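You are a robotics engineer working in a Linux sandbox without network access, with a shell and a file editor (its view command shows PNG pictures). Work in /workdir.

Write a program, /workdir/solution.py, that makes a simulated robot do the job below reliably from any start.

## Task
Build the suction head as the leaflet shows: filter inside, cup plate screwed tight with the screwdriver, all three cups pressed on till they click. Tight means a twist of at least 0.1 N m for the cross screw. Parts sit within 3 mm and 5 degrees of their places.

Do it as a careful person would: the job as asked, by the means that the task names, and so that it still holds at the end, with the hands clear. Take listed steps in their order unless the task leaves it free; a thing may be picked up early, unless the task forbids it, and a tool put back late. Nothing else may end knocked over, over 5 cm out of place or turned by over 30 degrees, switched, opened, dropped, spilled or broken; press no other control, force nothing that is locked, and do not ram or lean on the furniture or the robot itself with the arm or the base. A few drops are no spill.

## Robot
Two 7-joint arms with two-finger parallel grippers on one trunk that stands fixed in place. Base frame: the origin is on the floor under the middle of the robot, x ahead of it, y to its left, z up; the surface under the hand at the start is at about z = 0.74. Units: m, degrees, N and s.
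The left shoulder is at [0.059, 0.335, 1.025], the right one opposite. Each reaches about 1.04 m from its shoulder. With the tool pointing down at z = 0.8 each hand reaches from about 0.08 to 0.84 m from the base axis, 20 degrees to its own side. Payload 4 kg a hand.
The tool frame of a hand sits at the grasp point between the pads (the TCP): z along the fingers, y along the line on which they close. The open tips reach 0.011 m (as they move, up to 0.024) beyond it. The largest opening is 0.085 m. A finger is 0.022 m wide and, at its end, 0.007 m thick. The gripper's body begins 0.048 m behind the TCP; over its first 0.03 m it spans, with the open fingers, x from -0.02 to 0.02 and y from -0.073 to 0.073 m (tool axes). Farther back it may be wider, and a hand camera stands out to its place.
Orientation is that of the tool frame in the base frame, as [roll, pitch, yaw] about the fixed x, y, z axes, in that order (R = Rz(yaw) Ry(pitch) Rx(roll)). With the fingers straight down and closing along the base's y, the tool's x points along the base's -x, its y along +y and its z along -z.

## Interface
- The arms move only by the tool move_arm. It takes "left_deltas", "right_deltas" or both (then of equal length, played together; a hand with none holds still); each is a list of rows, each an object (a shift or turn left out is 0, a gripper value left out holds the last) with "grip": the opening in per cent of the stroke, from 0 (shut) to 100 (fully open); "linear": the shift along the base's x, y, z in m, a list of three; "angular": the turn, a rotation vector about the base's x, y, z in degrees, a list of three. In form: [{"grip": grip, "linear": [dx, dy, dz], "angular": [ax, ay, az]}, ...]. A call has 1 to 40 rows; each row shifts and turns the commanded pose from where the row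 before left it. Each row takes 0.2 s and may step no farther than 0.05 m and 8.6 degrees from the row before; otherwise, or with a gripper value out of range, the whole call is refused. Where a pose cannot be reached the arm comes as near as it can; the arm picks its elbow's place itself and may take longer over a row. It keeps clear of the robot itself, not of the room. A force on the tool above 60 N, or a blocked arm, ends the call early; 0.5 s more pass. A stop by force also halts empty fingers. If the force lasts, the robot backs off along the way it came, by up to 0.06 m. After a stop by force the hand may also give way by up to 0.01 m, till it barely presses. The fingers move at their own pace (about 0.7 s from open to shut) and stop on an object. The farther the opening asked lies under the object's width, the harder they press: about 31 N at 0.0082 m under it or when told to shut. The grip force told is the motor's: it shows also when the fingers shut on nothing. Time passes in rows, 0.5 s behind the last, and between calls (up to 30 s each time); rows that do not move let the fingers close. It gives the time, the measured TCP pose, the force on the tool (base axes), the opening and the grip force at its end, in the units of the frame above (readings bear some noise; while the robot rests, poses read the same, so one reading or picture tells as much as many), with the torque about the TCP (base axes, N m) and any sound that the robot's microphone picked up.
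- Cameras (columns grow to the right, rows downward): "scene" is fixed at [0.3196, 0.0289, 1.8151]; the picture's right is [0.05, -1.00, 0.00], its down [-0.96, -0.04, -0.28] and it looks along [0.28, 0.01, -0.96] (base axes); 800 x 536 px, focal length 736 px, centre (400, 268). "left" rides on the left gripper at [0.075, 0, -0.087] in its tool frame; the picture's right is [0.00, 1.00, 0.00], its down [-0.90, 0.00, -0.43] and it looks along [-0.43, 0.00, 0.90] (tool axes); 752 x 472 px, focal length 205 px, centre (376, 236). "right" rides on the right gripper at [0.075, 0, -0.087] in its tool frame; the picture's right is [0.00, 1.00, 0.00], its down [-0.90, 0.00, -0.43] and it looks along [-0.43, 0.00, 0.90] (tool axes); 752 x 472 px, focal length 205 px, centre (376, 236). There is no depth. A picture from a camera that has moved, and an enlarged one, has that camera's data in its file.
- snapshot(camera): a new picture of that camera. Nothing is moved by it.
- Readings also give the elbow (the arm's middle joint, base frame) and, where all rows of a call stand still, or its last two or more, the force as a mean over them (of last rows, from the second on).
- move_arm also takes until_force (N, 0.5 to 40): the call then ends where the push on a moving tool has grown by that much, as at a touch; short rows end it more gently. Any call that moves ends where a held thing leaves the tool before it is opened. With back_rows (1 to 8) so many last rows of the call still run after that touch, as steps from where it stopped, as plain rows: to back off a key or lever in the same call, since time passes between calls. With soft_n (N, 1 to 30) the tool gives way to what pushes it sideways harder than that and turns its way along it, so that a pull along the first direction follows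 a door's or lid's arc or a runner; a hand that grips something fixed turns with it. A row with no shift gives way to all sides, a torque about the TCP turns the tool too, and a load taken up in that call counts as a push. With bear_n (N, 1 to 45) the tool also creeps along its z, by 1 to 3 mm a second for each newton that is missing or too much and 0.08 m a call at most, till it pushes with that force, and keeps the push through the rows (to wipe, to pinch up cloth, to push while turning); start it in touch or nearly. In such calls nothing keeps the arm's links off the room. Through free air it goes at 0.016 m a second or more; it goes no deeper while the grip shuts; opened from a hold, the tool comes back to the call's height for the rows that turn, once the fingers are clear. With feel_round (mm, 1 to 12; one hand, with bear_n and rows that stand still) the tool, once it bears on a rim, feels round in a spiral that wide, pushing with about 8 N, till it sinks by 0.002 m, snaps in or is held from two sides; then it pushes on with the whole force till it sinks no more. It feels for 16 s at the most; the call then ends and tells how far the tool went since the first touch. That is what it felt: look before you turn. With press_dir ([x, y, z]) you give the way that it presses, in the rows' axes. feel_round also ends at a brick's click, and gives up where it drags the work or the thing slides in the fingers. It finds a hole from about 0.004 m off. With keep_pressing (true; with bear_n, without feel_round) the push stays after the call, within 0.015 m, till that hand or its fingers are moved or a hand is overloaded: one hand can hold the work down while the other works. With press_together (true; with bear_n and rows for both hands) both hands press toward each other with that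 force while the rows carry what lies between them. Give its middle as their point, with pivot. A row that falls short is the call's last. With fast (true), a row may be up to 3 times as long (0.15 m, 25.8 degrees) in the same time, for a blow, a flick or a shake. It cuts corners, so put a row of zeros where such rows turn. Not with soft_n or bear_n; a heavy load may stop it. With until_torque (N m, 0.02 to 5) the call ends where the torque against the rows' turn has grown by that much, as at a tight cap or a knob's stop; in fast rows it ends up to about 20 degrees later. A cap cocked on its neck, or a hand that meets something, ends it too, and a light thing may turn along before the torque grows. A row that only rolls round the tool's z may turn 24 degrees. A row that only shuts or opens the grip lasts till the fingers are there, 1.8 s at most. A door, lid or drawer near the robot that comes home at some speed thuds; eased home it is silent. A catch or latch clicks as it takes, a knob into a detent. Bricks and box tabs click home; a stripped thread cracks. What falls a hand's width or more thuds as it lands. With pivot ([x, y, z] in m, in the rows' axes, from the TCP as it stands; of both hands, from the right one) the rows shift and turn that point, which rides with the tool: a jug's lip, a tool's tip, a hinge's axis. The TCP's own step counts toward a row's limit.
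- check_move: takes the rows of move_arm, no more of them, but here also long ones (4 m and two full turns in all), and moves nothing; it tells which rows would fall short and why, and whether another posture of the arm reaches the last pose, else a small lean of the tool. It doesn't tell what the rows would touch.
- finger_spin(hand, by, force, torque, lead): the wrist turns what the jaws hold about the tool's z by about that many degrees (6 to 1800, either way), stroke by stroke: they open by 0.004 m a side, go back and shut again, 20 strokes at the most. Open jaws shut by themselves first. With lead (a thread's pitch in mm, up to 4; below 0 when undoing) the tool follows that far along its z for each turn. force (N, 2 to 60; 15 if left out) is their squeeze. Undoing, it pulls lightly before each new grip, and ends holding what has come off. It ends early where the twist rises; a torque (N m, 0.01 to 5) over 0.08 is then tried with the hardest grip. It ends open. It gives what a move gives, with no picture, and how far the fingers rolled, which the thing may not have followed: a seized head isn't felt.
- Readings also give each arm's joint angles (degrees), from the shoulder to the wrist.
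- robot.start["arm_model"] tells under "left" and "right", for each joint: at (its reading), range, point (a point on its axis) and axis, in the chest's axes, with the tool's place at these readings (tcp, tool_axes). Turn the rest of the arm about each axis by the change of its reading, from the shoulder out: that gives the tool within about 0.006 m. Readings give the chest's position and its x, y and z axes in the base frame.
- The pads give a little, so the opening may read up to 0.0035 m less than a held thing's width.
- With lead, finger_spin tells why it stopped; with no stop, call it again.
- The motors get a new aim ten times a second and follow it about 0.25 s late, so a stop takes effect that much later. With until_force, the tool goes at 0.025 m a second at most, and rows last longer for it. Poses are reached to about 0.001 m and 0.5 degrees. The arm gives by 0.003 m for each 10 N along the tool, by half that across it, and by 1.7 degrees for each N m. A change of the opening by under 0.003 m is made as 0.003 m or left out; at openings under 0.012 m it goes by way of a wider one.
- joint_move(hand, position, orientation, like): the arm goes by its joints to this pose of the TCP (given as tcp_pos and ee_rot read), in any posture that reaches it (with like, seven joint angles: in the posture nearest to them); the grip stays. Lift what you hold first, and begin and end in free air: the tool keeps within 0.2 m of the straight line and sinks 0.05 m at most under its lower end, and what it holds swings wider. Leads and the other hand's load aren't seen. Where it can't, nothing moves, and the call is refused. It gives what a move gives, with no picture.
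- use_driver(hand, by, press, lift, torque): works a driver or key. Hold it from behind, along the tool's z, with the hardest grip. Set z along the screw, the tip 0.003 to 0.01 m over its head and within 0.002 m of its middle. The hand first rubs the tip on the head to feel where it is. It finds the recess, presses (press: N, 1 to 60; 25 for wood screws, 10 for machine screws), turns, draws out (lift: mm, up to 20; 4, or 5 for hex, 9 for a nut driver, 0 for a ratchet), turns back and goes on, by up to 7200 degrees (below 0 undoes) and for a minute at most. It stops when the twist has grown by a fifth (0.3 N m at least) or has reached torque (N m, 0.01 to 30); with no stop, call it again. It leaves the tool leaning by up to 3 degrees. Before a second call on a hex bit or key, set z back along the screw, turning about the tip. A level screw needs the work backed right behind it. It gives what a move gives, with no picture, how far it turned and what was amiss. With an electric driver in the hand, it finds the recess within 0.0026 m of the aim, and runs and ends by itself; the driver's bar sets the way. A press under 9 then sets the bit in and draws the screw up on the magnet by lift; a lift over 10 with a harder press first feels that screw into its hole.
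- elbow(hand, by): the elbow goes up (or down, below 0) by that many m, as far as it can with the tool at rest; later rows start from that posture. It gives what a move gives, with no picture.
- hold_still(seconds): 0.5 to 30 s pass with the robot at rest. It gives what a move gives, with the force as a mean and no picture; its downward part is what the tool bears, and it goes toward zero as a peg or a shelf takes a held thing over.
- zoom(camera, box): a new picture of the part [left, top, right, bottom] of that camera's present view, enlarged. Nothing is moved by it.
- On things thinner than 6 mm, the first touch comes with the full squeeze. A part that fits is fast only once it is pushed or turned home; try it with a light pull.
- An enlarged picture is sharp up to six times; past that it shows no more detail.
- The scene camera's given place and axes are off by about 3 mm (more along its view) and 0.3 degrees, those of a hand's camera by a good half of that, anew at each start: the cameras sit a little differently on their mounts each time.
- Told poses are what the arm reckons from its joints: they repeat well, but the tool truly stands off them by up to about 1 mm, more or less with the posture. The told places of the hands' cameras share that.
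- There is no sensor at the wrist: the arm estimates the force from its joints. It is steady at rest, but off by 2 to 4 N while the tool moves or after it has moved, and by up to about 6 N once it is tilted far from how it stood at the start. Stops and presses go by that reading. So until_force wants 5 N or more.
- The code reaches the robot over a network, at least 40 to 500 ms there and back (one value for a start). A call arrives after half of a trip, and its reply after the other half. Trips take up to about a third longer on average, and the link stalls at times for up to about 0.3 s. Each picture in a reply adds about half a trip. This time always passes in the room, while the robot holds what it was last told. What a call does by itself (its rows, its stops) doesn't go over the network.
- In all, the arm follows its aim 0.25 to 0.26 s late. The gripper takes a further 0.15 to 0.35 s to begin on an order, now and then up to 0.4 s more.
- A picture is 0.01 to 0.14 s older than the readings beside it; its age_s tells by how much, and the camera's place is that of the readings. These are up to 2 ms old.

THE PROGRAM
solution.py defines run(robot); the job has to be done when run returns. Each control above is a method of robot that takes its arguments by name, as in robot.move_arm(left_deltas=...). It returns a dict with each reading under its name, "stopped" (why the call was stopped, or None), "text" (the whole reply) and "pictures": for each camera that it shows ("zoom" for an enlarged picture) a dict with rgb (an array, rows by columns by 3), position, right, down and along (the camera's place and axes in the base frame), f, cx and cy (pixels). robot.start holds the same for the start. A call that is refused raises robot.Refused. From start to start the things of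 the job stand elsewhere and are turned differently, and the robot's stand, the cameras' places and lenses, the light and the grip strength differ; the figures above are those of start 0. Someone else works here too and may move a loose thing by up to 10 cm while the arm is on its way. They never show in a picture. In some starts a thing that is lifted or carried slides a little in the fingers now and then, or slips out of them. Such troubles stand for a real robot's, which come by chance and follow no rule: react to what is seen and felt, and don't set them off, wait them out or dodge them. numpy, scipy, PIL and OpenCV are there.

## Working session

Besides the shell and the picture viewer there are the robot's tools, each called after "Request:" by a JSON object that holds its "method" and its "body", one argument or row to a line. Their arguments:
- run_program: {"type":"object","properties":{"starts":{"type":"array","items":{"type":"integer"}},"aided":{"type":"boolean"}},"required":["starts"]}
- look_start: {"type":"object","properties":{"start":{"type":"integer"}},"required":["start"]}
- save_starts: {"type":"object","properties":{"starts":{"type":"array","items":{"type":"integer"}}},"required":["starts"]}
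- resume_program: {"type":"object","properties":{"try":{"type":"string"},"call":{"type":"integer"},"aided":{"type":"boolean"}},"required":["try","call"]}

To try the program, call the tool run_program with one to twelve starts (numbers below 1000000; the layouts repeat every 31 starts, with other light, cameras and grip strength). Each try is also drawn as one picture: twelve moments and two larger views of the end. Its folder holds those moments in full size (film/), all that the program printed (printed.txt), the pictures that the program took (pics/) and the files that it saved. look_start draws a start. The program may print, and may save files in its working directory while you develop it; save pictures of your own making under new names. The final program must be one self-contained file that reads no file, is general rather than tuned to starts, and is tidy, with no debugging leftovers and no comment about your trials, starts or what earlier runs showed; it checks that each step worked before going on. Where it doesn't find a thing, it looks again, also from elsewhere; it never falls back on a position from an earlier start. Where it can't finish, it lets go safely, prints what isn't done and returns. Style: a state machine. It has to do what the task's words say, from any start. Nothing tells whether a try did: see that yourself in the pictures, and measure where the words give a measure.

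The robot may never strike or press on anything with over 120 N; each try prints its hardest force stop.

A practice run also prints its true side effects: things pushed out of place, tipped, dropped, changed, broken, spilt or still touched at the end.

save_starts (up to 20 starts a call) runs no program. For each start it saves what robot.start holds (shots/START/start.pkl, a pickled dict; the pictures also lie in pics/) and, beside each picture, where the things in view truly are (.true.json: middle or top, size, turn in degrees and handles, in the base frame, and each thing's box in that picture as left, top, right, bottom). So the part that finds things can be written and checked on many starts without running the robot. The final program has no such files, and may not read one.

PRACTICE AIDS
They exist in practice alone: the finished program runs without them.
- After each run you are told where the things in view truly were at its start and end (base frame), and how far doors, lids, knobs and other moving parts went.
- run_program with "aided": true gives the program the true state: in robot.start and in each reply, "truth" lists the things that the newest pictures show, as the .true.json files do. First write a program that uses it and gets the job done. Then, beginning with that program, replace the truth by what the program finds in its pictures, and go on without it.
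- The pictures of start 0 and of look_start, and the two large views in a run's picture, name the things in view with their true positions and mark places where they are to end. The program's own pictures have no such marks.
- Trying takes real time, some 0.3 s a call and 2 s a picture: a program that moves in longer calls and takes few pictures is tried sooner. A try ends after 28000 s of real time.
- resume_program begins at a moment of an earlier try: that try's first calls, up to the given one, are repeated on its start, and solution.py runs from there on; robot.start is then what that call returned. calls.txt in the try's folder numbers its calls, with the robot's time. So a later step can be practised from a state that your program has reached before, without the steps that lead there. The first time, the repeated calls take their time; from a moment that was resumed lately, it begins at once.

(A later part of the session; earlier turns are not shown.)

```bash
cd /workdir && grep -v "see(scene)" runs/022_start0/log.txt | cut -c1-190 | head -90
```

```text
[9 6s] calibrated left [-2.4746 -0.8901  2.0074] [-7.9, 21.3, -31.1, 125.5, 18.1, 37.4, 114.1]
[16 16s] calibrated right [-0.1643 -0.9933  1.637 ] [-8.3, 21.3, -31.3, 125.5, 18.0, 37.4, 114.5]
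[20 21s]   fit in find_fixtures q0.63 moved [0.2 0.2 0. ] [0. 0. 0.] to [0.5947 0.0852 0.815 ]
[24 27s]   fit in find_fixtures q0.59 moved [5.1 4.9 0. ] [ 0.   0.  -0.2] to [0.5999 0.0901 0.815 ]
[28 35s]   fit in find_fixtures q0.65 moved [4.4 4.5 0. ] [ 0.  0. -1.] to [0.5991 0.0897 0.815 ]
[28 35s] housing [0.5995 0.0899 0.815 ] -0.596485458956468 [0.0047 0.0047 0.    ]
[53 54s]   see(hand) filter q0.02 at [0.6485 0.1735 0.756 ] tilt 90 | off [-89.5 -64.5  -3. ] tilt 0 yaw -34.0
[53 54s] !! insert_filter: the filter is not where it was
[62 67s]   see(hand) filter q0.64 at [0.7377 0.2388 0.759 ] tilt 0 | off [-0.3  0.8  0. ] tilt 0 yaw -34.0
[62 67s]  grasp filter left [0.7377 0.2388 0.7899] yaw 90 lean 0@-180 open 0.048 cost 0.0
[75 86s]   closed 0.0312 off [-0.3 -0.3  0.6] q [3.2, 67.1, -14.9, 41.1, 14.4, 73.2, 76.6]
[80 92s]   load filter q0.68 at [0.5989 0.0911 0.8523] tilt 1 | off [-0.1  1.1 -1.7] tilt 0 yaw -34.0 moved [-0.7 -0.1  2.2] [-0.3 -0.5  0.1] open 0.0312
[80 92s]   fit in bring q0.78 moved [0.2 0.7 0. ] [0. 0. 0.] to [0.5997 0.0906 0.791 ]
[80 92s]  set_in [0.5996 0.0899 0.8427] yaw 90 lean 1@118 q [16.1, 47.1, -16.3, 66.9, 12.9, 67.9, 58.1]
[86 103s]    poke False [ 0.2  0.1 -1.2] [-0.9, 3.0, 3.7]
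[98 120s]   see(hand) plate q0.73 at [0.6066 0.4579 0.755 ] tilt 0 yaw -56.0 | off [0.6 0.9 0. ] tilt 0 yaw -56.0
[98 120s]  grasp plate left [0.6186 0.466  0.7737] yaw 90 lean 0@-180 open 0.058 cost 0.0
[111 140s]   closed 0.0419 off [ 0.3  0.3 -0. ] q [-17.8, 52.9, -7.7, 76.5, 7.8, 51.5, 98.0]
[116 148s]   load plate q0.52 at [0.5851 0.089  0.8669] tilt 0 yaw -90.1 | off [0.1 0.  0.9] tilt 0 yaw -90.0 moved [ 0.2  0.2 -0.5] [-0.6 -0.3 -0.4] open 0.0419
[116 148s]  set_in [0.5999 0.0903 0.8482] yaw 55 lean 0@106 q [15.7, 47.3, -16.9, 66.6, 13.3, 68.0, 91.8]
[122 158s]    poke True [-0.2  0.3  0.7] [0.0, 0.3, -1.1]
[133 175s]   see(hand) screw q0.54 at [ 0.7216 -0.0475  0.7443] tilt 78 | off [-0.4 -0.5  0.3] tilt 78 yaw -29.0
[133 175s]  grasp screw left [ 0.7157 -0.0485  0.7659] yaw 10 lean 20@-170 open 0.026 cost 3.3
[147 196s]   closed 0.004 off [0.6 1.2 2.9] q [30.2, 69.1, -16.9, 45.0, 36.5, 56.6, 118.3]
[155 217s]  put down [0.4393 0.0425 0.819 ] yaw -120 lean 20@61
[172 232s]   see(hand) screw q0.46 at [0.4278 0.0394 0.7443] tilt 78 | off [-1.2  0.4  0.3] tilt 78 yaw -155.0
[172 232s]  grasp screw left [0.4425 0.0318 0.7658] yaw 153 lean 10@-27 open 0.018 cost 5.6
[184 250s]   closed 0.0104 off [-0.1  0.1  0.2] q [47.1, 50.2, 17.9, 87.3, -18.3, 55.4, 4.8]
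[189 260s]   load screw q0.51 at [0.6001 0.1238 0.8424] tilt 3 | off [-0.9  0.8 -1.6] tilt 1 yaw 121.0 moved [-0.4  0.1  0.1] [0.6 1.7 1.8] open 0.0104
[189 260s]   fit in bring q0.64 moved [-0.8  1.8  0. ] [0. 0. 0.] to [0.5991 0.1267 0.817 ]
[189 260s]  set_in [0.5953 0.1431 0.8473] yaw 107 lean 66@104 q [-28.7, 59.2, -28.0, 101.2, -70.1, 47.6, 149.6]
[195 268s]    poke False [ 0.2 -0.  -2.4] [-2.3, -5.2, 1.1]
[206 285s]   see(hand) screw q0.49 at [ 0.6634 -0.0042  0.7443] tilt 78 | off [-1.6  2.8  0.3] tilt 78 yaw 11.0
[206 285s]  grasp screw right [ 0.664  -0.0047  0.765 ] yaw 140 lean 0@-180 open 0.018 cost 2.2
[220 306s]   closed 0.0104 off [-1.3  0.2 -0.9] q [35.3, 68.7, 23.3, 42.8, -23.0, 71.7, -59.2]
[223 315s]     ['heard: thud']
[223 315s]    stop: stopped in row 32 (right hand): the held thing left the tool; the commanded pose is now the measured one
[223 315s]  put down [0.4504 0.0731 0.873 ] yaw -46 lean 0@179
[223 315s] !! stand_screw: the screw slipped out of the right hand
[242 331s]   see(hand) screw q0.57 at [0.376  0.341  0.7443] tilt 78 | off [-1.   0.   0.3] tilt 78 yaw -167.0
[242 331s]  grasp screw right [0.3752 0.3436 0.7659] yaw -74 lean 20@-74 open 0.018 cost 1.9
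[257 354s]   closed 0.0104 off [ 0.1 -0.4  1.5] q [54.3, 66.9, -12.2, 49.6, -5.2, 50.6, 51.3]
[264 371s]  put down [0.4334 0.0796 0.817 ] yaw 150 lean 20@150
[281 385s]   see(hand) screw q0.43 at [0.4318 0.0814 0.7443] tilt 78 | off [-0.2  1.4  0.3] tilt 78 yaw 57.0
[281 385s]  grasp screw right [0.4426 0.0726 0.765 ] yaw 140 lean 0@-180 open 0.018 cost 5.9
[292 402s]   closed 0.0109 off [ 0.  -0.8  0.4] q [63.1, 53.7, 30.5, 83.1, -30.9, 52.0, -63.1]
[297 414s]   load screw q0.40 at [0.5972 0.0542 0.8412] tilt 8 | off [-0.8  0.2 -0.8] tilt 7 yaw 152.0 moved [-1.  -0.9  0.1] [-0.8 -2.  -7.4] open 0.0109
[297 414s]   fit in bring q0.61 moved [-0.5 -0.3  0. ] [0. 0. 0.] to [0.5987 0.0546 0.817 ]
[297 414s]  set_in [0.5962 0.0366 0.8449] yaw -112 lean 80@-104 q [-29.5, 94.5, -74.3, 99.8, -28.1, 4.3, 126.1]
[303 423s]    poke False [ 0.2  0.6 -2.8] [3.6, 1.4, 1.8]
[313 437s]   see(hand) screwdriver q0.57 at [ 0.5501 -0.1269  0.7548] tilt 87 | off [-0.9  1.1 -0.2] tilt 0 yaw -81.0
[313 437s]  grasp screwdriver right [ 0.5526 -0.1427  0.7708] yaw -81 lean 0@-180 open 0.014 cost 5.6
[326 456s]   closed 0.0061 off [-0.2  0.6  0.2] q [4.5, 51.8, -28.4, 87.7, 29.9, 48.6, 54.8]
[334 469s]   fit in hand_over q0.50 moved [-0.8  2.5 -2.3] [ 0.2  0.3 -0.3] to [0.4191 0.0203 0.8809]
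[350 498s]   fit in tighten q0.48 moved [ 0.  -0.1  0. ] [-0.3 -0.4  0. ] to [0.5988 0.127  1.0182]
[350 498s]   fit in tighten q0.72 moved [-0.2  0.7  0. ] [0.  0.  0.4] to [0.5993 0.0906 0.815 ]
[350 498s] !! drive 0 0.47791924438025224 [ 0.0008 -0.001   0.155 ] 0.7192683675069549 [0.5994 0.1256 0.833 ]
[356 571s]     ['turned: 695.0']
[356 571s] !! tip [-0.0015  0.0004  0.0022]
[363 634s]     ['turned: 776.0']
[363 634s] !! tip [ 0.0009 -0.0011 -0.0026]
[370 696s]    stop: the twist has grown
[370 696s]     ['turned: 574.0', 'stopped: the twist has grown']
[370 696s] !! tip [-0.0005 -0.0009 -0.009 ]
[375 704s]   fit in tighten q0.44 moved [-0.   0.   0.1] [ 0.4  0.3 -0. ] to [0.5974 0.0542 1.0178]
[375 704s]   fit in tighten q0.71 moved [0.3 0.9 0. ] [0.  0.  0.9] to [0.5998 0.0909 0.815 ]
[375 704s] !! drive 0 0.43637118113936013 [-0.0002 -0.      0.1549] 0.7112719479023177 [0.5999 0.0559 0.833 ]
[381 774s]    stop: the bit has found no recess
[381 774s]     ['turned: 0.0', 'stopped: the bit has found no recess']
[381 774s] !! tip [-0.0016  0.0015 -0.0005]
[382 775s] !! tighten: the screw did not get tight
[387 782s]   fit in tighten q0.42 moved [ 0.1 -0.1  0.2] [ 0.1 -0.1 -0. ] to [0.5995 0.0542 1.0181]
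[387 782s]   fit in tighten q0.72 moved [0.4 0.9 0. ] [0.  0.  0.8] to [0.5999 0.0908 0.815 ]
[387 782s] !! drive 0 0.4237603873691743 [-0.0003 -0.0003  0.1547] 0.7243914273384691 [0.6001 0.0558 0.833 ]
[393 806s]    stop: the bit has left its recess
[393 806s]     ['turned: 149.0', 'stopped: the bit has left its recess']
[393 806s] !! tip [ 0.0058  0.0057 -0.0077]
[394 808s] !! tighten: the screw did not get tight
[399 813s]   fit in tighten q0.40 moved [ 0.2 -0.1  0.1] [-0.   0.1  0. ] to [0.5986 0.0538 1.0183]
[399 813s]   fit in tighten q0.71 moved [0.3 0.9 0. ] [0.  0.  0.8] to [0.5998 0.0909 0.815 ]
[399 813s] !! drive 0 0.4037388717540673 [-0.0001 -0.0003  0.1546] 0.7070873904093556 [0.5999 0.0559 0.833 ]
[405 878s]     ['turned: 666.0']
[405 878s] !! tip [ 0.0005 -0.0003 -0.0017]
[412 942s]     ['turned: 756.0']
[412 942s] !! tip [ 0.0005  0.0008 -0.0028]
[416 982s]    stop: the twist has grown
[416 982s]     ['turned: 237.0', 'stopped: the twist has grown']
[416 982s] !! tip [-0.0011 -0.003  -0.0086]
[424 995s]   fit in hand_over q0.55 moved [0.8 0.3 0.3] [-0.9 -0.1  0.1] to [0.421  0.0183 0.883 ]
[442 1028s]  put down [ 0.5524 -0.1414  0.8168] yaw -81 lean 0@36
```

```bash
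cd /workdir && grep -v "see(scene)" runs/022_start0/log.txt | cut -c1-190 | sed -n '91,125p'; grep -A30 CRASH runs/022_start[012]/log.txt | grep -E "Setback|Error"; awk '$1>=455 && $1<=485' runs/022_start0/moves.txt | cut -c1-200 | sed 's/, /,/g' | cut -c1-170
```

```text
[451 1040s]   see(hand) cup q0.69 at [ 0.6434 -0.277   0.758 ] tilt 0 | off [-0.6  1.   0. ] tilt 0 yaw 31.0
[451 1040s]  grasp cup right [ 0.6434 -0.277   0.7791] yaw -90 lean 0@-180 open 0.055 cost 0.0
[461 1056s]   closed 0.0275 off [0.4 0.2 1.6] q [-8.0, 56.1, -26.4, 73.6, 26.2, 56.2, 67.0]
[466 1064s]   load cup q0.67 at [0.5409 0.0906 0.8783] tilt 2 | off [-1.1  0.6  1.3] tilt 1 yaw 51.0 moved [ 0.2 -0.1 -0.9] [ 0.3 -1.4  0.2] open 0.0384
[466 1064s]   fit in bring q0.58 moved [-0.1 -0.3  0. ] [0. 0. 0.] to [0.5414 0.0903 0.828 ]
[466 1064s]  set_in [0.5418 0.0896 0.8664] yaw -60 lean 2@-79 q [29.6, 56.0, -32.3, 50.3, 26.8, 79.4, 65.8]
[472 1073s]    poke True [0.1 0.1 7.9] [1.5, 1.3, 0.3]
[473 1076s]     ['heard: snap']
[473 1076s] !! True [ 0.0002  0.0012 -0.0006]
[476 1080s] !! press_cup: the right hand was stopped: it fell short
[485 1092s]   see(hand) cup q0.63 at [ 0.7033 -0.1923  0.758 ] tilt 0 | off [-1.7  1.7  0. ] tilt 0 yaw -172.0
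[486 1092s]   see(hand) cup q0.62 at [ 0.7033 -0.1923  0.758 ] tilt 0 | off [-1.7  1.7  0. ] tilt 0 yaw -172.0
[487 1092s]   see(hand) cup q0.36 at [0.4706 0.0232 0.7568] tilt 59 | off [-71.4 -66.8 -89.2] tilt 1 yaw 50.0
[494 1103s]   see(hand) cup q0.45 at [0.4705 0.1572 0.7568] tilt 44 | off [-71.5  67.2 -89.2] tilt 1 yaw 50.0
[499 1110s]   see(hand) cup q0.65 at [ 0.7037 -0.1921  0.758 ] tilt 0 | off [-1.3  1.9  0. ] tilt 0 yaw -172.0
[499 1110s]  grasp cup right [ 0.7037 -0.1921  0.7791] yaw -165 lean 0@-180 open 0.055 cost 0.0
[512 1130s]   closed 0.0259 off [0.1 0.6 1.7] q [14.9, 62.2, 8.0, 52.5, -8.0, 65.7, 7.0]
[515 1135s] !! press_cup: the right hand was stopped: it fell short
[516 1137s] !! CRASH Traceback (most recent call last):
  File "solution.py", line 1270, in run
    state = state()
  File "solution.py", line 1422, in press_cup
    goal = self.bring(arm, self.choose_goal(arm, goals), 0.032, [("brass", nipple)])
  File "solution.py", line 1166, in bring
    self.travel(arm, raised(goal @ inverse(arm.load.pose), height))
    ~~~~~~~~~~~^^^^^^^^^^^^^^^^^^^^^^^^^^^^^^^^^^^^^^^^^^^^^^^^^^^^
  File "solution.py", line 1033, in travel
    return arm.go(*way, goal, step=0.03 if arm.load else 0.045)
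           ~~~~~~^^^^^^^^^^^^^^^^^^^^^^^^^^^^^^^^^^^^^^^^^^^^^^
  File "solution.py", line 637, in go
    raise Setback(f"the {self.name} hand was stopped: {stop}")
<run_path>.Setback: the right hand was stopped: it fell short

During handling of the above exception, another exception occurred:

runs/022_start0/log.txt-    raise Setback(f"the {self.name} hand was stopped: {stop}")
runs/022_start0/log.txt-<run_path>.Setback: the right hand was stopped: it fell short
runs/022_start1/log.txt-AttributeError: 'NoneType' object has no attribute 'pose'
runs/022_start2/log.txt-    raise Setback(f"the {self.name} hand was stopped: {stop}")
runs/022_start2/log.txt-<run_path>.Setback: the right hand was stopped: it fell short
456 move_arm right 3 {} [] [0.6435,-0.2763,0.779] [-179.8,-0.1,90.1] F [0.5,1.2,0.0] w 0.0557 0.0 [-8.0,56.3,-26.5,73.3,26.3,56.6,67.3] 
458 move_arm right 3 {} [] [0.6435,-0.2774,0.7793] [179.7,-0.1,90.1] F [0.2,0.2,0.1] w 0.0557 0.1 [-8.2,56.0,-26.4,74.0,26.4,55.7,67.2] 
460 move_arm right 3 {} [] [0.6434,-0.2773,0.7793] [179.8,-0.1,90.1] F [0.2,0.3,0.2] w 0.0557 0.2 [-8.2,56.0,-26.4,74.0,26.4,55.7,67.2] 
461 move_arm right 1 {} [{'grip': 0.0}] [0.6438,-0.2768,0.7807] [179.9,-0.1,89.7] F [0.1,0.1,1.9] w 0.0275 29.0 [-8.0,56.1,-26.4,73.6,26.2,56.2,67.0] 
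462 move_arm right 5 {} [] [0.6441,-0.2763,0.7995] [179.9,-0.1,89.7] F [1.1,-0.6,-1.6] w 0.0272 26.7 [-8.2,54.6,-26.9,72.8,25.6,58.3,67.5] 
464 move_arm right 19 {} [] [0.5412,0.0905,0.8988] [179.9,0.0,120.1] F [0.9,0.6,-1.2] w 0.0381 31.0 [29.6,56.0,-32.3,50.3,26.8,79.4,65.8] 
467 move_arm right 4 {} [] [0.5423,0.0897,0.8798] [179.3,-1.3,120.2] F [1.6,0.5,-0.5] w 0.0384 30.7 [27.5,56.8,-34.5,53.6,28.2,75.5,65.0] 
469 move_arm right 3 {} [] [0.5421,0.0901,0.8796] [179.7,-1.5,120.1] F [0.5,1.0,-0.5] w 0.0384 31.0 [27.5,57.1,-34.6,52.9,28.0,76.1,65.2] 
471 move_arm right 3 {} [] [0.542,0.0892,0.8795] [179.7,-1.5,120.2] F [1.0,1.5,-0.7] w 0.0384 30.5 [27.4,57.0,-34.6,53.2,27.9,76.0,65.3] 
472 move_arm right 11 {'until_force': 6.0} [] [0.5418,0.0898,0.8743] [179.4,-1.4,120.5] F [1.5,1.3,0.3] w 0.0384 30.6 [27.4,57.1,-34.4,54.0,28.2,75.0,65.2] stopped in row
473 move_arm right 10 {'bear_n': 25,'press_dir': [0,0,-1]} [] [0.5416,0.0906,0.8658] [178.8,-1.5,120.6] F [-5.4,-5.7,24.2] w 0.0381 31.1 [27.3,57.3,-34.2,55.4,28.4,72.9,6
474 move_arm right 1 {} [{'grip': 60.0}] [0.5423,0.0906,0.8656] [178.8,-1.6,120.6] F [1.4,0.6,-0.7] w 0.0509 0.1 [27.2,57.2,-34.1,55.5,28.3,72.8,65.0] 
476 move_arm right 8 {} [] [0.5411,0.0895,0.8975] [179.4,-1.4,120.6] F [1.2,-0.7,-1.4] w 0.0509 0.1 [27.8,55.8,-34.3,52.1,27.3,77.8,66.1] 
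477 move_arm right 4 {} [] [0.5416,0.0892,0.9224] [179.4,-1.4,120.6] F [1.0,0.0,-0.8] w 0.0509 0.1 [28.2,54.6,-34.5,49.5,26.7,81.1,66.8] 
479 move_arm right 18 {} [] [0.2788,-0.551,0.9498] [-180.0,-0.2,89.9] F [0.9,0.3,0.0] w 0.0509 0.1 [-62.0,8.6,-18.5,117.3,3.1,54.8,131.8] 
482 move_arm left 14 {} [] [0.5998,0.1899,0.9546] [-179.9,0.0,-10.1] F [-0.6,-0.2,0.6] w 0.0541 0.1 [37.8,43.0,47.1,70.7,-30.5,78.7,17.1] 
```

```bash
cd /workdir && for s in 1 2 3; do echo == $s; grep -E "!!|stop:|heard|check_move" runs/022_start$s/log.txt | grep -v "tip\|drive 0" | cut -c1-170 | awk '{k=$3 $4 $5 $6 $7 $8 $9; if (c[k]++<3) print}' | head -32; done
```

```text
== 1
[53 70s] !! insert_filter: the filter is not where it was
[276 405s]    check_move: right hand would fall short: row 15, 16, 17, 18, 19, 20, 21 (row 15: joint 1 at its end (1 is at the shoulder); short by 0.01 m and 1.0 degrees;
[277 405s]    check_move: right hand would fall short: row 15, 16, 17, 18, 19, 20, 21 (row 15: joint 1 at its end (1 is at the shoulder); short by 0.01 m and 1.0 degrees;
[278 405s]    check_move: right hand would fall short: row 15, 16, 17, 18, 19, 20, 21 (row 15: joint 1 at its end (1 is at the shoulder); short by 0.008 m and 1.0 degrees
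[356 595s]    stop: the bit has found no recess
[357 596s] !! tighten: the screw did not get tight
[368 673s]    stop: the bit has found no recess
[369 674s] !! tighten: the screw did not get tight
[387 829s]    stop: the bit has found no recess
[388 830s] !! tighten: the screw did not get tight
[413 1013s]    stop: the twist has grown
[442 1233s]    stop: the twist has grown
[464 1270s]    stop: stopped in row 7 (right hand): the held thing left the tool; the commanded pose is now the measured one
[464 1270s] !! return_driver: the screwdriver slipped out of the right hand
[465 1272s] !! CRASH Traceback (most recent call last):
== 2
[144 201s]    stop: stopped in row 4 (right hand): the held thing left the tool; the commanded pose is now the measured one
[144 201s] !! stand_screw: the screw slipped out of the right hand
[374 514s]     ['heard: thud']
[374 514s]    stop: stopped in row 7 (left hand): the held thing left the tool; the commanded pose is now the measured one
[374 514s] !! stand_screw: the screw slipped out of the left hand
[518 842s]    stop: it turns freely and follows no thread
[519 844s] !! tighten: the screw did not get tight
[537 981s]    stop: the bit has found no recess
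[538 982s] !! tighten: the screw did not get tight
[549 1059s]    stop: the bit has found no recess
[550 1060s] !! tighten: the screw did not get tight
[561 1137s]    stop: the bit has found no recess
[606 1479s]    stop: the twist has grown
[638 1736s]    stop: the twist has grown
[698 1834s]     ['heard: snap']
[698 1834s] !! True [ 0.0008  0.0019 -0.0074]
[701 1839s] !! press_cup: the right hand was stopped: it fell short
[765 1927s]     ['heard: snap']
[765 1927s] !! True [ 0.0028 -0.0012 -0.0099]
[768 1932s] !! press_cup: the left hand was stopped: it fell short
[828 2010s] !! press_cup: the cup sits askew in the fingers
[890 2102s] !! press_cup: the right hand was stopped: it fell short
[957 2194s] !! press_cup: the right hand was stopped: it fell short
[958 2195s] !! CRASH Traceback (most recent call last):
== 3
[228 318s] !! stand_screw: the fingers did not close on the screw
[266 370s] !! stand_screw: the screw looks different from each side
[389 623s]    stop: the bit has found no recess
[390 624s] !! tighten: the screw did not get tight
[401 700s]    stop: the bit has found no recess
[402 702s] !! tighten: the screw did not get tight
[413 780s]    stop: the bit has found no recess
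[414 781s] !! tighten: the screw did not get tight
```

```bash
cd /workdir && cat build.sh && wc -l src/* dev/* && cat src/10_geometry.py src/15_models.py src/20_vision.py
```

```text
#!/bin/bash
# build.sh [final|extra.py]
cd /workdir
cat src/*.py > solution.py
if [ "$1" != final ]; then cat dev/debug.py >> solution.py; [ -n "$1" ] && cat "$1" >> solution.py; fi
python3 -m py_compile solution.py && wc -l solution.py
    142 src/10_geometry.py
    112 src/15_models.py
    206 src/20_vision.py
    228 src/30_arm.py
    187 src/40_bench.py
    117 src/50_planner.py
    258 src/60_hands.py
    182 src/70_job.py
      0 dev/__pycache__
     26 dev/an.py
     73 dev/base.py
     34 dev/c1.py
     44 dev/c2.py
     56 dev/collect.py
    108 dev/debug.py
     18 dev/h1.py
     25 dev/lib.py
     34 dev/m1.py
     69 dev/m2.py
     13 dev/m3.py
     19 dev/m4.py
     37 dev/m5.py
     14 dev/m6.py
      4 dev/m6b.py
     20 dev/s1.py
      9 dev/sheet.py
   2035 totalwc: dev/__pycache__: Is a directory
```

```bash
cd /workdir && cat src/30_arm.py src/40_bench.py
```

```text
# ------------------------------------------------------------------------- arms

STROKE = 0.085
UPPER_ARM, FOREARM, WRIST = 0.4208, 0.3143, 0.3095
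PAD_HALF_WIDTH, PAD_CORNER = 0.0109, 0.0047


def fingertip(opening):
    """How far the fingertips reach beyond the TCP."""
    return 0.024 - 0.057 * (1 - np.sqrt(1 - (opening / 0.114 - 0.088) ** 2))


def pad(opening):
    """The outline of a finger's pad, halfway between the fingers in the tool frame."""
    tip, arc = fingertip(opening), np.radians(np.linspace(0, 90, 7))
    half = np.column_stack([PAD_HALF_WIDTH - PAD_CORNER * (1 - np.cos(arc)), 0 * arc, tip - PAD_CORNER * (1 - np.sin(arc))])
    half = np.vstack([[PAD_HALF_WIDTH, 0, tip - 0.0372], half])
    return np.vstack([half, half[::-1] * [-1, 1, 1]])


def hand_boxes(opening):
    """The hand as boxes (low corner, high corner) in the tool frame: six of the fingers, then the rest."""
    tip, w = fingertip(opening), opening / 2
    fingers = [((-0.011, w, tip - 0.006), (0.011, w + 0.0075, tip)),
               ((-0.0115, w, tip - 0.034), (0.0115, w + 0.014, tip - 0.006)),
               ((-0.02, w, tip - 0.058), (0.02, w + 0.032, tip - 0.034))]
    fingers += [((a[0], -b[1], a[2]), (b[0], -a[1], b[2])) for a, b in fingers]
    knuckles = max(0.063, w + 0.031)
    return np.array(fingers + [((-0.02, -knuckles, -0.095), (0.02, knuckles, min(tip - 0.052, -0.03))),
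                               ((-0.04, -0.042, -0.15), (0.04, 0.042, -0.078)),
                               ((0.04, -0.02, -0.125), (0.1, 0.02, -0.078)),
                               ((-0.07, -0.05, -0.2), (0.085, 0.05, -0.135)),
                               ((-0.05, -0.05, -0.36), (0.05, 0.05, -0.2))])


@functools.lru_cache
def hand_points(opening):
    """Points all over the hand's surface, in the tool frame."""
    points = []
    for low, high in hand_boxes(opening):
        spacing = 0.003 + 0.07 * (0.024 - high[2])
        lines = [np.linspace(a, b, int((b - a) / spacing) + 2) for a, b in zip(low, high)]
        grid = np.stack(np.meshgrid(*lines), axis=-1).reshape(-1, 3)
        points.append(grid[np.any(np.isclose(grid, low) | np.isclose(grid, high), axis=1)])
    points, outline = np.vstack(points), pad(opening)[:8]
    at_tips = points[:, 2] > outline[1, 2]
    width = np.interp(points[at_tips, 2], outline[:, 2], outline[:, 0])
    points[at_tips, 0] = np.clip(points[at_tips, 0], -width, width)
    return points


def eased(steps):
    """The shares of a way of so many steps, row by row, with a gentle start and end."""
    n = int(np.ceil(steps)) + 2
    pace = np.minimum(2.5, np.minimum(np.arange(1, n + 1), np.arange(n, 0, -1)))
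    return np.cumsum(pace) / pace.sum()


class Arm:
    """One arm: its readings, its camera, and its load in the tool frame."""

    def __init__(self, robot, name, readings):
        self.robot, self.name, self.readings = robot, name, readings
        self.side = 1 if name == "left" else -1
        self.shoulder = np.array([0.059, 0.335 * self.side, 1.025])
        self.parking = pose([0.28, 0.55 * self.side, 0.95], tool_axes(90 * self.side))
        self.camera = Camera(robot, name, self.pose)
        self.load, self.at_rest = None, True

    def read(self, key):
        return self.readings[f"{self.name}_{key}"]

    @property
    def pose(self):
        return pose(self.read("tcp_pos"), Rotation.from_euler("xyz", self.read("ee_rot"), degrees=True).as_matrix())

    @property
    def opening(self):
        return self.read("opening")

    @property
    def held(self):
        """The load in the base frame."""
        return Thing(self.load.kind, self.pose @ self.load.pose)

    def points(self):
        """Points all over the hand and its load, in the tool frame."""
        return np.vstack([hand_points(round(self.opening, 3)), *(self.load.solids if self.load else [])])

    # Reach

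    def posture(self, T):
        """For a tool pose: the arm's stretch, the wrist's bend and roll, and the yaw that centres the last joint."""
        way = origin(T) - WRIST * T[:3, 2] - self.shoulder
        stretch = np.linalg.norm(way)
        dip = np.arccos(np.clip((stretch ** 2 + FOREARM ** 2 - UPPER_ARM ** 2) / (2 * stretch * FOREARM), -1, 1))
        forearm = turn([-way[1], way[0], 0], np.degrees(dip)) @ way
        roll = wrap(bearing(swing(T[:3, 2], -Z) @ forearm) - bearing(way))
        return stretch, angle(forearm, T[:3, 2]), roll, bearing(way) + roll + 163 * self.side

    def strain(self, T):
        """How awkward a tool pose is for this arm: 0 if easy, infinite if out of reach."""
        stretch, bend, roll, middle = self.posture(T)
        last_joint = abs(wrap(yaw_and_lean(T[:3, :3])[0] - middle))
        if not (0.3 < stretch < 0.724 and 22 < bend < 114 and abs(roll) < 125 and last_joint < 155):
            return np.inf
        return sum(max(0, excess) for excess in ((stretch - 0.69) / 0.015, (45 - bend) / 10, (bend - 100) / 7,
                                                 (abs(roll) - 90) / 15, (last_joint - 115) / 15))

    def within_reach(self, T):
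        """The pose, drawn level toward the shoulder as far as the arm's length asks."""
        way = origin(backed(T, WRIST)) - self.shoulder
        excess = np.hypot(*way[:2]) - np.sqrt(0.722 ** 2 - way[2] ** 2)
        return shifted(T, -max(0, excess) * unit(way * [1, 1, 0]))

    def path(self, goals, step=0.04, turn_step=7.0):
        """Poses in short steps from the hand's pose through the goals; long turns go the way that the last joint allows."""
        poses, T = [], self.pose
        for goal in goals:
            (yaw, lean), (new_yaw, new_lean) = yaw_and_lean(T[:3, :3]), yaw_and_lean(goal[:3, :3])
            spin, way = wrap(new_yaw - yaw), origin(goal) - origin(T)
            if abs(spin) > 5 or np.linalg.norm(way) > 0.1:
                middle, new_middle = self.posture(T)[3], self.posture(goal)[3]
                spin = new_middle + wrap(new_yaw - new_middle) - middle - wrap(yaw - middle)
            steps = max(np.linalg.norm(way) / step, (abs(spin) + np.linalg.norm(new_lean - lean)) / turn_step)
            if steps > 1e-3:
                poses += [pose(origin(T) + k * way, tool_axes(yaw + k * spin, lean + k * (new_lean - lean)))
                          for k in eased(steps)]
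            T = goal
        return poses or [T]

    def rows(self, poses):
        return [{"linear": (origin(b) - origin(a)).tolist(), "angular": rotation_vector(b[:3, :3] @ a[:3, :3].T).tolist()}
                for a, b in zip([self.pose] + poses, poses)]

    def can_follow(self, goals):
        """Asks the robot whether the whole way through the goals is in reach."""
        poses = self.path(goals)
        poses = poses[::-1][::len(poses) // 40 + 1][::-1]
        try:
            reply = self.robot.check_move(**{self.name + "_deltas": self.rows(poses)})
        except self.robot.Refused:
            return False
        return "every row is in reach" in reply["text"]

    # Moves

    def call(self, tool, **arguments):
        try:
            reply = getattr(self.robot, tool)(**arguments)
        except self.robot.Refused as refusal:
            raise Setback(f"the robot refused {tool}: {refusal}")
        self.readings.update(reply)
        self.at_rest = tool == "hold_still"
        if self.load and (self.opening < 0.002 or "left the tool" in (reply["stopped"] or "")):
            name, self.load = self.load.kind.name, None
            raise Setback(f"the {name} slipped out of the {self.name} hand")
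        return reply

    def play(self, rows, **options):
        return self.call("move_arm", **{self.name + "_deltas": rows}, **options)

    def move(self, *goals, step=0.04, turn_step=7.0, **options):
        """Moves through the goals; returns why it was stopped, or None."""
        poses = self.path(goals, step, turn_step)
        for first in range(0, len(poses), 40):
            part = poses[first:first + 40]
            stop = self.play(self.rows(part), **options)["stopped"]
            if stop or not near(self.pose, part[-1], 0.01, 4):
                return stop or "it fell short"
        return None

    def go(self, *goals, **options):
        stop = self.move(*goals, **options)
        if stop:
            raise Setback(f"the {self.name} hand was stopped: {stop}")

    def rest(self):
        if not self.at_rest:
            self.call("hold_still", seconds=0.6)

    def go_exactly(self, goal):
        """Goes to a nearby pose, and again while the hand comes to rest beside it."""
        for _ in range(3):
            self.rest()
            if near(self.pose, goal, 0.0003, 0.3):
                break
            self.go(goal, step=0.01, turn_step=4)

    def lift(self, height, step=0.015):
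        self.go(self.within_reach(raised(self.pose, height)), step=step)

    def lower(self, depth, force=6.0, step=0.002):
        """Goes down gently; returns whether the hand or its load touched something on the way."""
        return bool(self.move(raised(self.pose, -depth), step=step, until_force=force))

    def grip(self, opening):
        self.play([{"grip": float(np.clip(100 * opening / STROKE, 0, 100))}])

    def let_go(self, opening):
        self.load = None
        self.grip(opening)
        self.rest()

    # Looks

    def look(self, point=None, radius=None):
        self.rest()
        fingers = [box(*corners.T) for corners in hand_boxes(self.opening)[:6]]
        return self.camera.look(point, radius, self.pose, moved(self.pose, fingers))

    def unwind(self):
        """Takes the arm by its joints into its working posture, over the table's near side."""
        self.call("joint_move", hand=self.name, position=[0.36, 0.24 * self.side, 0.95],
                  orientation=[180, 0, wrap(180 + 30 * self.side)], like=[-10, 18, -30, 120, 15, 45, 115])

    def calibrate(self):
        """Learns the table's colour and, from the open fingers' outline, where the camera truly sits."""
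        self.grip(STROKE)
        self.lift(-0.09, step=0.03)
        self.camera.balance(self.look(apply(self.pose, [0.05, 0, 0.1]), 0.05))
        view = self.camera.look(origin(self.pose), 0.05, self.pose)
        pads = [np.vstack([pad(STROKE) + side * y * Y for y in (0.0425, 0.049)]) for side in (1, -1)]
        seen, quality = fit([view], [("dark", pads)], self.pose, (0.002, 0.002, 0.003), frame=self.pose[:3, :3], rounds=5)
        if quality < 0.4:
            raise Setback(f"the {self.name} camera does not show the fingers")
        self.camera.error = self.camera.error - origin(inverse(self.pose) @ seen)

# -------------------------------------------------------------------- the bench

class Relief:
    """A map of how high things stand on the table, to keep hands and loads clear of them."""
    CORNER, CELL, SHAPE = np.array([0.15, -0.7]), 0.001, (1000, 1500)
    MARGINS = (0.001, 0.003, 0.006, 0.012)

    def __init__(self, solids):
        self.maps = {0: np.full(self.SHAPE, TABLE, np.float32)}
        for solid in sorted(solids, key=lambda s: s[:, 2].max()):
            corners = ((solid[:, :2] - self.CORNER) / self.CELL)[:, ::-1].round().astype(np.int32)
            cv2.fillConvexPoly(self.maps[0], cv2.convexHull(corners), float(max(TABLE, solid[:, 2].max())))

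    def height(self, points, margin=0):
        """The greatest height within the margin round each point."""
        if margin not in self.maps:
            width = 2 * int(round(margin / self.CELL)) + 1
            self.maps[margin] = cv2.dilate(self.maps[0], cv2.getStructuringElement(cv2.MORPH_ELLIPSE, (width, width)))
        cells = np.clip(((points[..., :2] - self.CORNER) / self.CELL).round(), 0, np.array(self.SHAPE) - 1).astype(int)
        return self.maps[margin][cells[..., 0], cells[..., 1]]

    def room(self, points):
        """The widest of the margins that the points keep from all that stands on the table."""
        room = 0.0
        for margin in self.MARGINS:
            if np.any(points[..., 2] < self.height(points, margin) - 1e-4):
                break
            room = margin
        return room


def best_place(view, tint, marks, gaps, z, xs, ys, yaws):
    """The level pose at which the marks show this tint and the gaps do not, and how well."""
    image, best = np.clip(view.tint(tint), 0, 0.8), (pose(), -1.0)
    grid = np.stack([*np.meshgrid(xs, ys), np.full((len(ys), len(xs)), z)], axis=-1)

    def mean_at(points):
        pixels = [view.project(grid + p).astype(np.float32) for p in points]
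        return np.mean([cv2.remap(image, uv[..., 0], uv[..., 1], cv2.INTER_LINEAR) for uv in pixels], axis=0)

    for yaw in yaws:
        match = mean_at(marks @ turn(Z, yaw).T) - mean_at(gaps @ turn(Z, yaw).T)
        if match.max() > best[1]:
            best = pose(grid[np.unravel_index(match.argmax(), match.shape)], turn(Z, yaw)), float(match.max())
    return best


def find_housing(view):
    T, match = best_place(view, "red", ring(0.0222, 0, n=16), np.vstack([ring(r, 0, n=8) for r in (0.015, 0.029)]),
                          TABLE + HOUSING_TOP, np.arange(0.35, 0.8, 0.0015), np.arange(-0.35, 0.45, 0.0015), [0])
    return T if match > 0.2 else None


def find_leaflet(view):
    T, match = best_place(view, "blue", LEAFLET_PRINT, LEAFLET_PRINT + 0.025 * Y, TABLE,
                          np.arange(0.7, 1.1, 0.004), np.arange(-0.4, 0.55, 0.004), np.arange(-24, 25, 3))
    return T if match > 0.35 else None


class Bench:
    """What is known of the work place: the fixtures, the head so far, and the loose things."""
    LEAST_QUALITY = {AIR_FILTER: 0.45, CUP_PLATE: 0.45, SCREW: 0.3, SUCTION_CUP: 0.45, DRIVER: 0.4}

    def __init__(self, housing, leaflet):
        self.housing, self.leaflet = housing, leaflet
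        self.mounted, self.loose = [], []

    def all(self, kind):
        return [thing for thing in self.loose if thing.kind is kind]

    def built_in(self, kind):
        return [thing for thing in self.mounted if thing.kind is kind]

    def unseen(self, kind):
        return kind.count - len(self.built_in(kind)) - len(self.all(kind))

    def forget(self, thing):
        self.loose = [other for other in self.loose if other is not thing]

    def note(self, thing):
        """Takes a thing into the list, in place of one at its spot or else of the one seen longest ago."""
        for other in self.all(thing.kind):
            if apart(other.middle, thing.middle) < 0.6 * thing.kind.radius:
                self.forget(other)
        self.loose.append(thing)
        if self.unseen(thing.kind) < 0:
            self.forget(self.all(thing.kind)[0])

    def fixed_solids(self):
        return moved(self.housing, BASE_PLATE + HOUSING + RACK + PEGS) + moved(self.leaflet, LEAFLET) \
            + [s for thing in self.mounted for s in thing.solids]

    def relief(self, without=None, more=()):
        return Relief(self.fixed_solids() + [s for t in self.loose if t is not without for s in t.solids] + list(more))

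    def floors(self, point):
        """The levels on which a thing near this point may rest."""
        tops = moved(self.housing, BASE_PLATE + RACK)
        tops += [s for plate in self.built_in(CUP_PLATE) for s in moved(plate.pose, TRIANGLE)]
        levels = set()
        for spot in point + ring(0.008, 0, n=8):
            under = [s[:, 2].max() for s in tops
                     if cv2.pointPolygonTest(cv2.convexHull(s[:, :2].astype(np.float32)), spot[:2].tolist(), False) > 0]
            levels.add(round(max(under, default=TABLE), 4))
        return sorted(levels)

    def recognise(self, kind, view, guesses, doubt):
        """The resting thing that fits the picture best, or None. A guess is a point and a hint of the direction."""
        poses = []
        for point, hint in guesses:
            for floor in self.floors(point):
                if kind in (AIR_FILTER, SUCTION_CUP):
                    poses.append(kind.standing(point, floor))
                if kind is SUCTION_CUP:
                    poses.append(pose([*point[:2], floor + kind.length], turn(X, 180)))
                if kind is CUP_PLATE:
                    poses += [kind.standing(point, floor, hint + a) for a in (0, 120, 240)]
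                elif kind is DRIVER:
                    poses += [kind.lying(point, hint, floor)]
                else:
                    poses += [kind.lying(point, a, floor) for a in range(0, 360, 45)]
        twist = 3 if kind in (CUP_PLATE, DRIVER) else 15
        rough = sorted((self.refit(Thing(kind, T), view, doubt, twist, 3, 64) for T in poses), key=lambda t: -t.quality)
        best = max((self.refit(thing, view, doubt / 2, twist / 3) for thing in rough[:3]), key=lambda t: t.quality)
        return best if best.quality > self.LEAST_QUALITY[kind] else None

    @staticmethod
    def refit(thing, view, doubt, twist, rounds=4, tries=160):
        """Fits a thing that rests on a level surface anew."""
        kind = thing.kind
        if kind is not CUP_PLATE and abs(thing.axis[2]) > 0.8:
            return Thing(kind, *fit([view], kind.looks, thing.pose, (doubt, doubt, 0), rounds=rounds, tries=tries))
        to_middle = pose(kind.length / 2 * Z)
        looks = [(name, moved(inverse(to_middle), solids)) for name, solids in kind.looks]
        frame = axes(Z, X if thing.upright else thing.axis)
        T, quality = fit([view], looks, thing.pose @ to_middle, (doubt, doubt, 0),
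                         (0, twist / 2 if kind is SUCTION_CUP else 0, twist), frame, rounds=rounds, tries=tries)
        return Thing(kind, T @ inverse(to_middle), quality)

    def coloured_spots(self, view, in_the_way):
        """What may be a filter, plate, cup or screwdriver in a picture: its kind and guesses of its place."""
        built = [s for thing in self.mounted for s in thing.solids]
        free = ~grown(view.cover(in_the_way + built + moved(self.leaflet, LEAFLET) + moved(self.housing, HOUSING)), 3)

        def spots(mask, height, least, most):
            return [p for p in view.spots(mask & free, TABLE + height, least, most) if on_table(p)][:6]

        rack = grown(view.cover(moved(self.housing, RACK + PEGS)), 5)
        warm = view.tint("orange") > np.where(rack, 0.72, 0.3)
        brass = spots((view.tint("brass") > 0.35) & ~rack, 0.015, 0.004, 0.013)
        green = spots(view.tint("green") > 0.4, 0.017, 0.005, 0.02)
        found = [(SUCTION_CUP, [(p, None)]) for p in spots(view.tint("blue") > 0.5, 0.028, 0.009, 0.03)]
        found += [(AIR_FILTER, [(p, None)]) for p in spots(warm, 0.025, 0.011, 0.026)]
        found.append((CUP_PLATE, [((a + b) / 2 + 0.029 * np.cross(Z, unit(b - a)), bearing(b - a) - 90)
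                                  for a, b in itertools.permutations(brass, 2) if abs(apart(a, b) - 0.1) < 0.01]))
        found.append((DRIVER, [(a - 0.012 * unit(b - a), bearing(b - a))
                               for a, b in itertools.permutations(green, 2) if abs(apart(a, b) - 0.079) < 0.012]))
        return [(kind, guesses) for kind, guesses in found if guesses and len(self.built_in(kind)) < kind.count]

    def small_marks(self, view, in_the_way):
        """What may be a screw in an enlarged picture: its strength and place."""
        known = moved(self.housing, BASE_PLATE + HOUSING + RACK + PEGS) + moved(self.leaflet, LEAFLET) + in_the_way
        known += [s for thing in self.mounted + self.loose if thing.kind is not SCREW for s in thing.solids]
        scale = view.scale(view.at_height((view.size - 1) / 2, TABLE))
        bare = ~grown(view.cover(known), int(0.004 * scale))
        grey = view.shade("grey")
        detail = np.minimum(np.abs(smooth(grey, 0.0005 * scale) / smooth(grey, 0.002 * scale).clip(0.1) - 1), 0.12)
        marks, found = smooth(detail * bare, 0.004 * scale), []
        plain = (smooth(detail, 2) < 0.02) & (grey > 0.5)
        peaks = (marks == cv2.dilate(marks, np.ones((int(0.012 * scale) + 1,) * 2))) & (marks > 0.018)
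        for v, u in np.argwhere(peaks):
            point = view.at_height((u, v), TABLE + 0.004)
            around = point + ring(0.019, -0.004, n=24)
            if on_table(point) and view.shows(around).all():
                us, vs = view.project(around).round().astype(int).T
                if plain[vs, us].sum() >= max(8, 0.8 * bare[vs, us].sum()):
                    found.append((float(marks[v, u]), point))
        return found


def grown(mask, pixels):
    return cv2.dilate(mask.astype(np.uint8), cv2.getStructuringElement(cv2.MORPH_ELLIPSE, (2 * pixels + 1,) * 2)) > 0


def on_table(point):
    return 0.24 < point[0] < 1.0 and -0.6 < point[1] < 0.7
```

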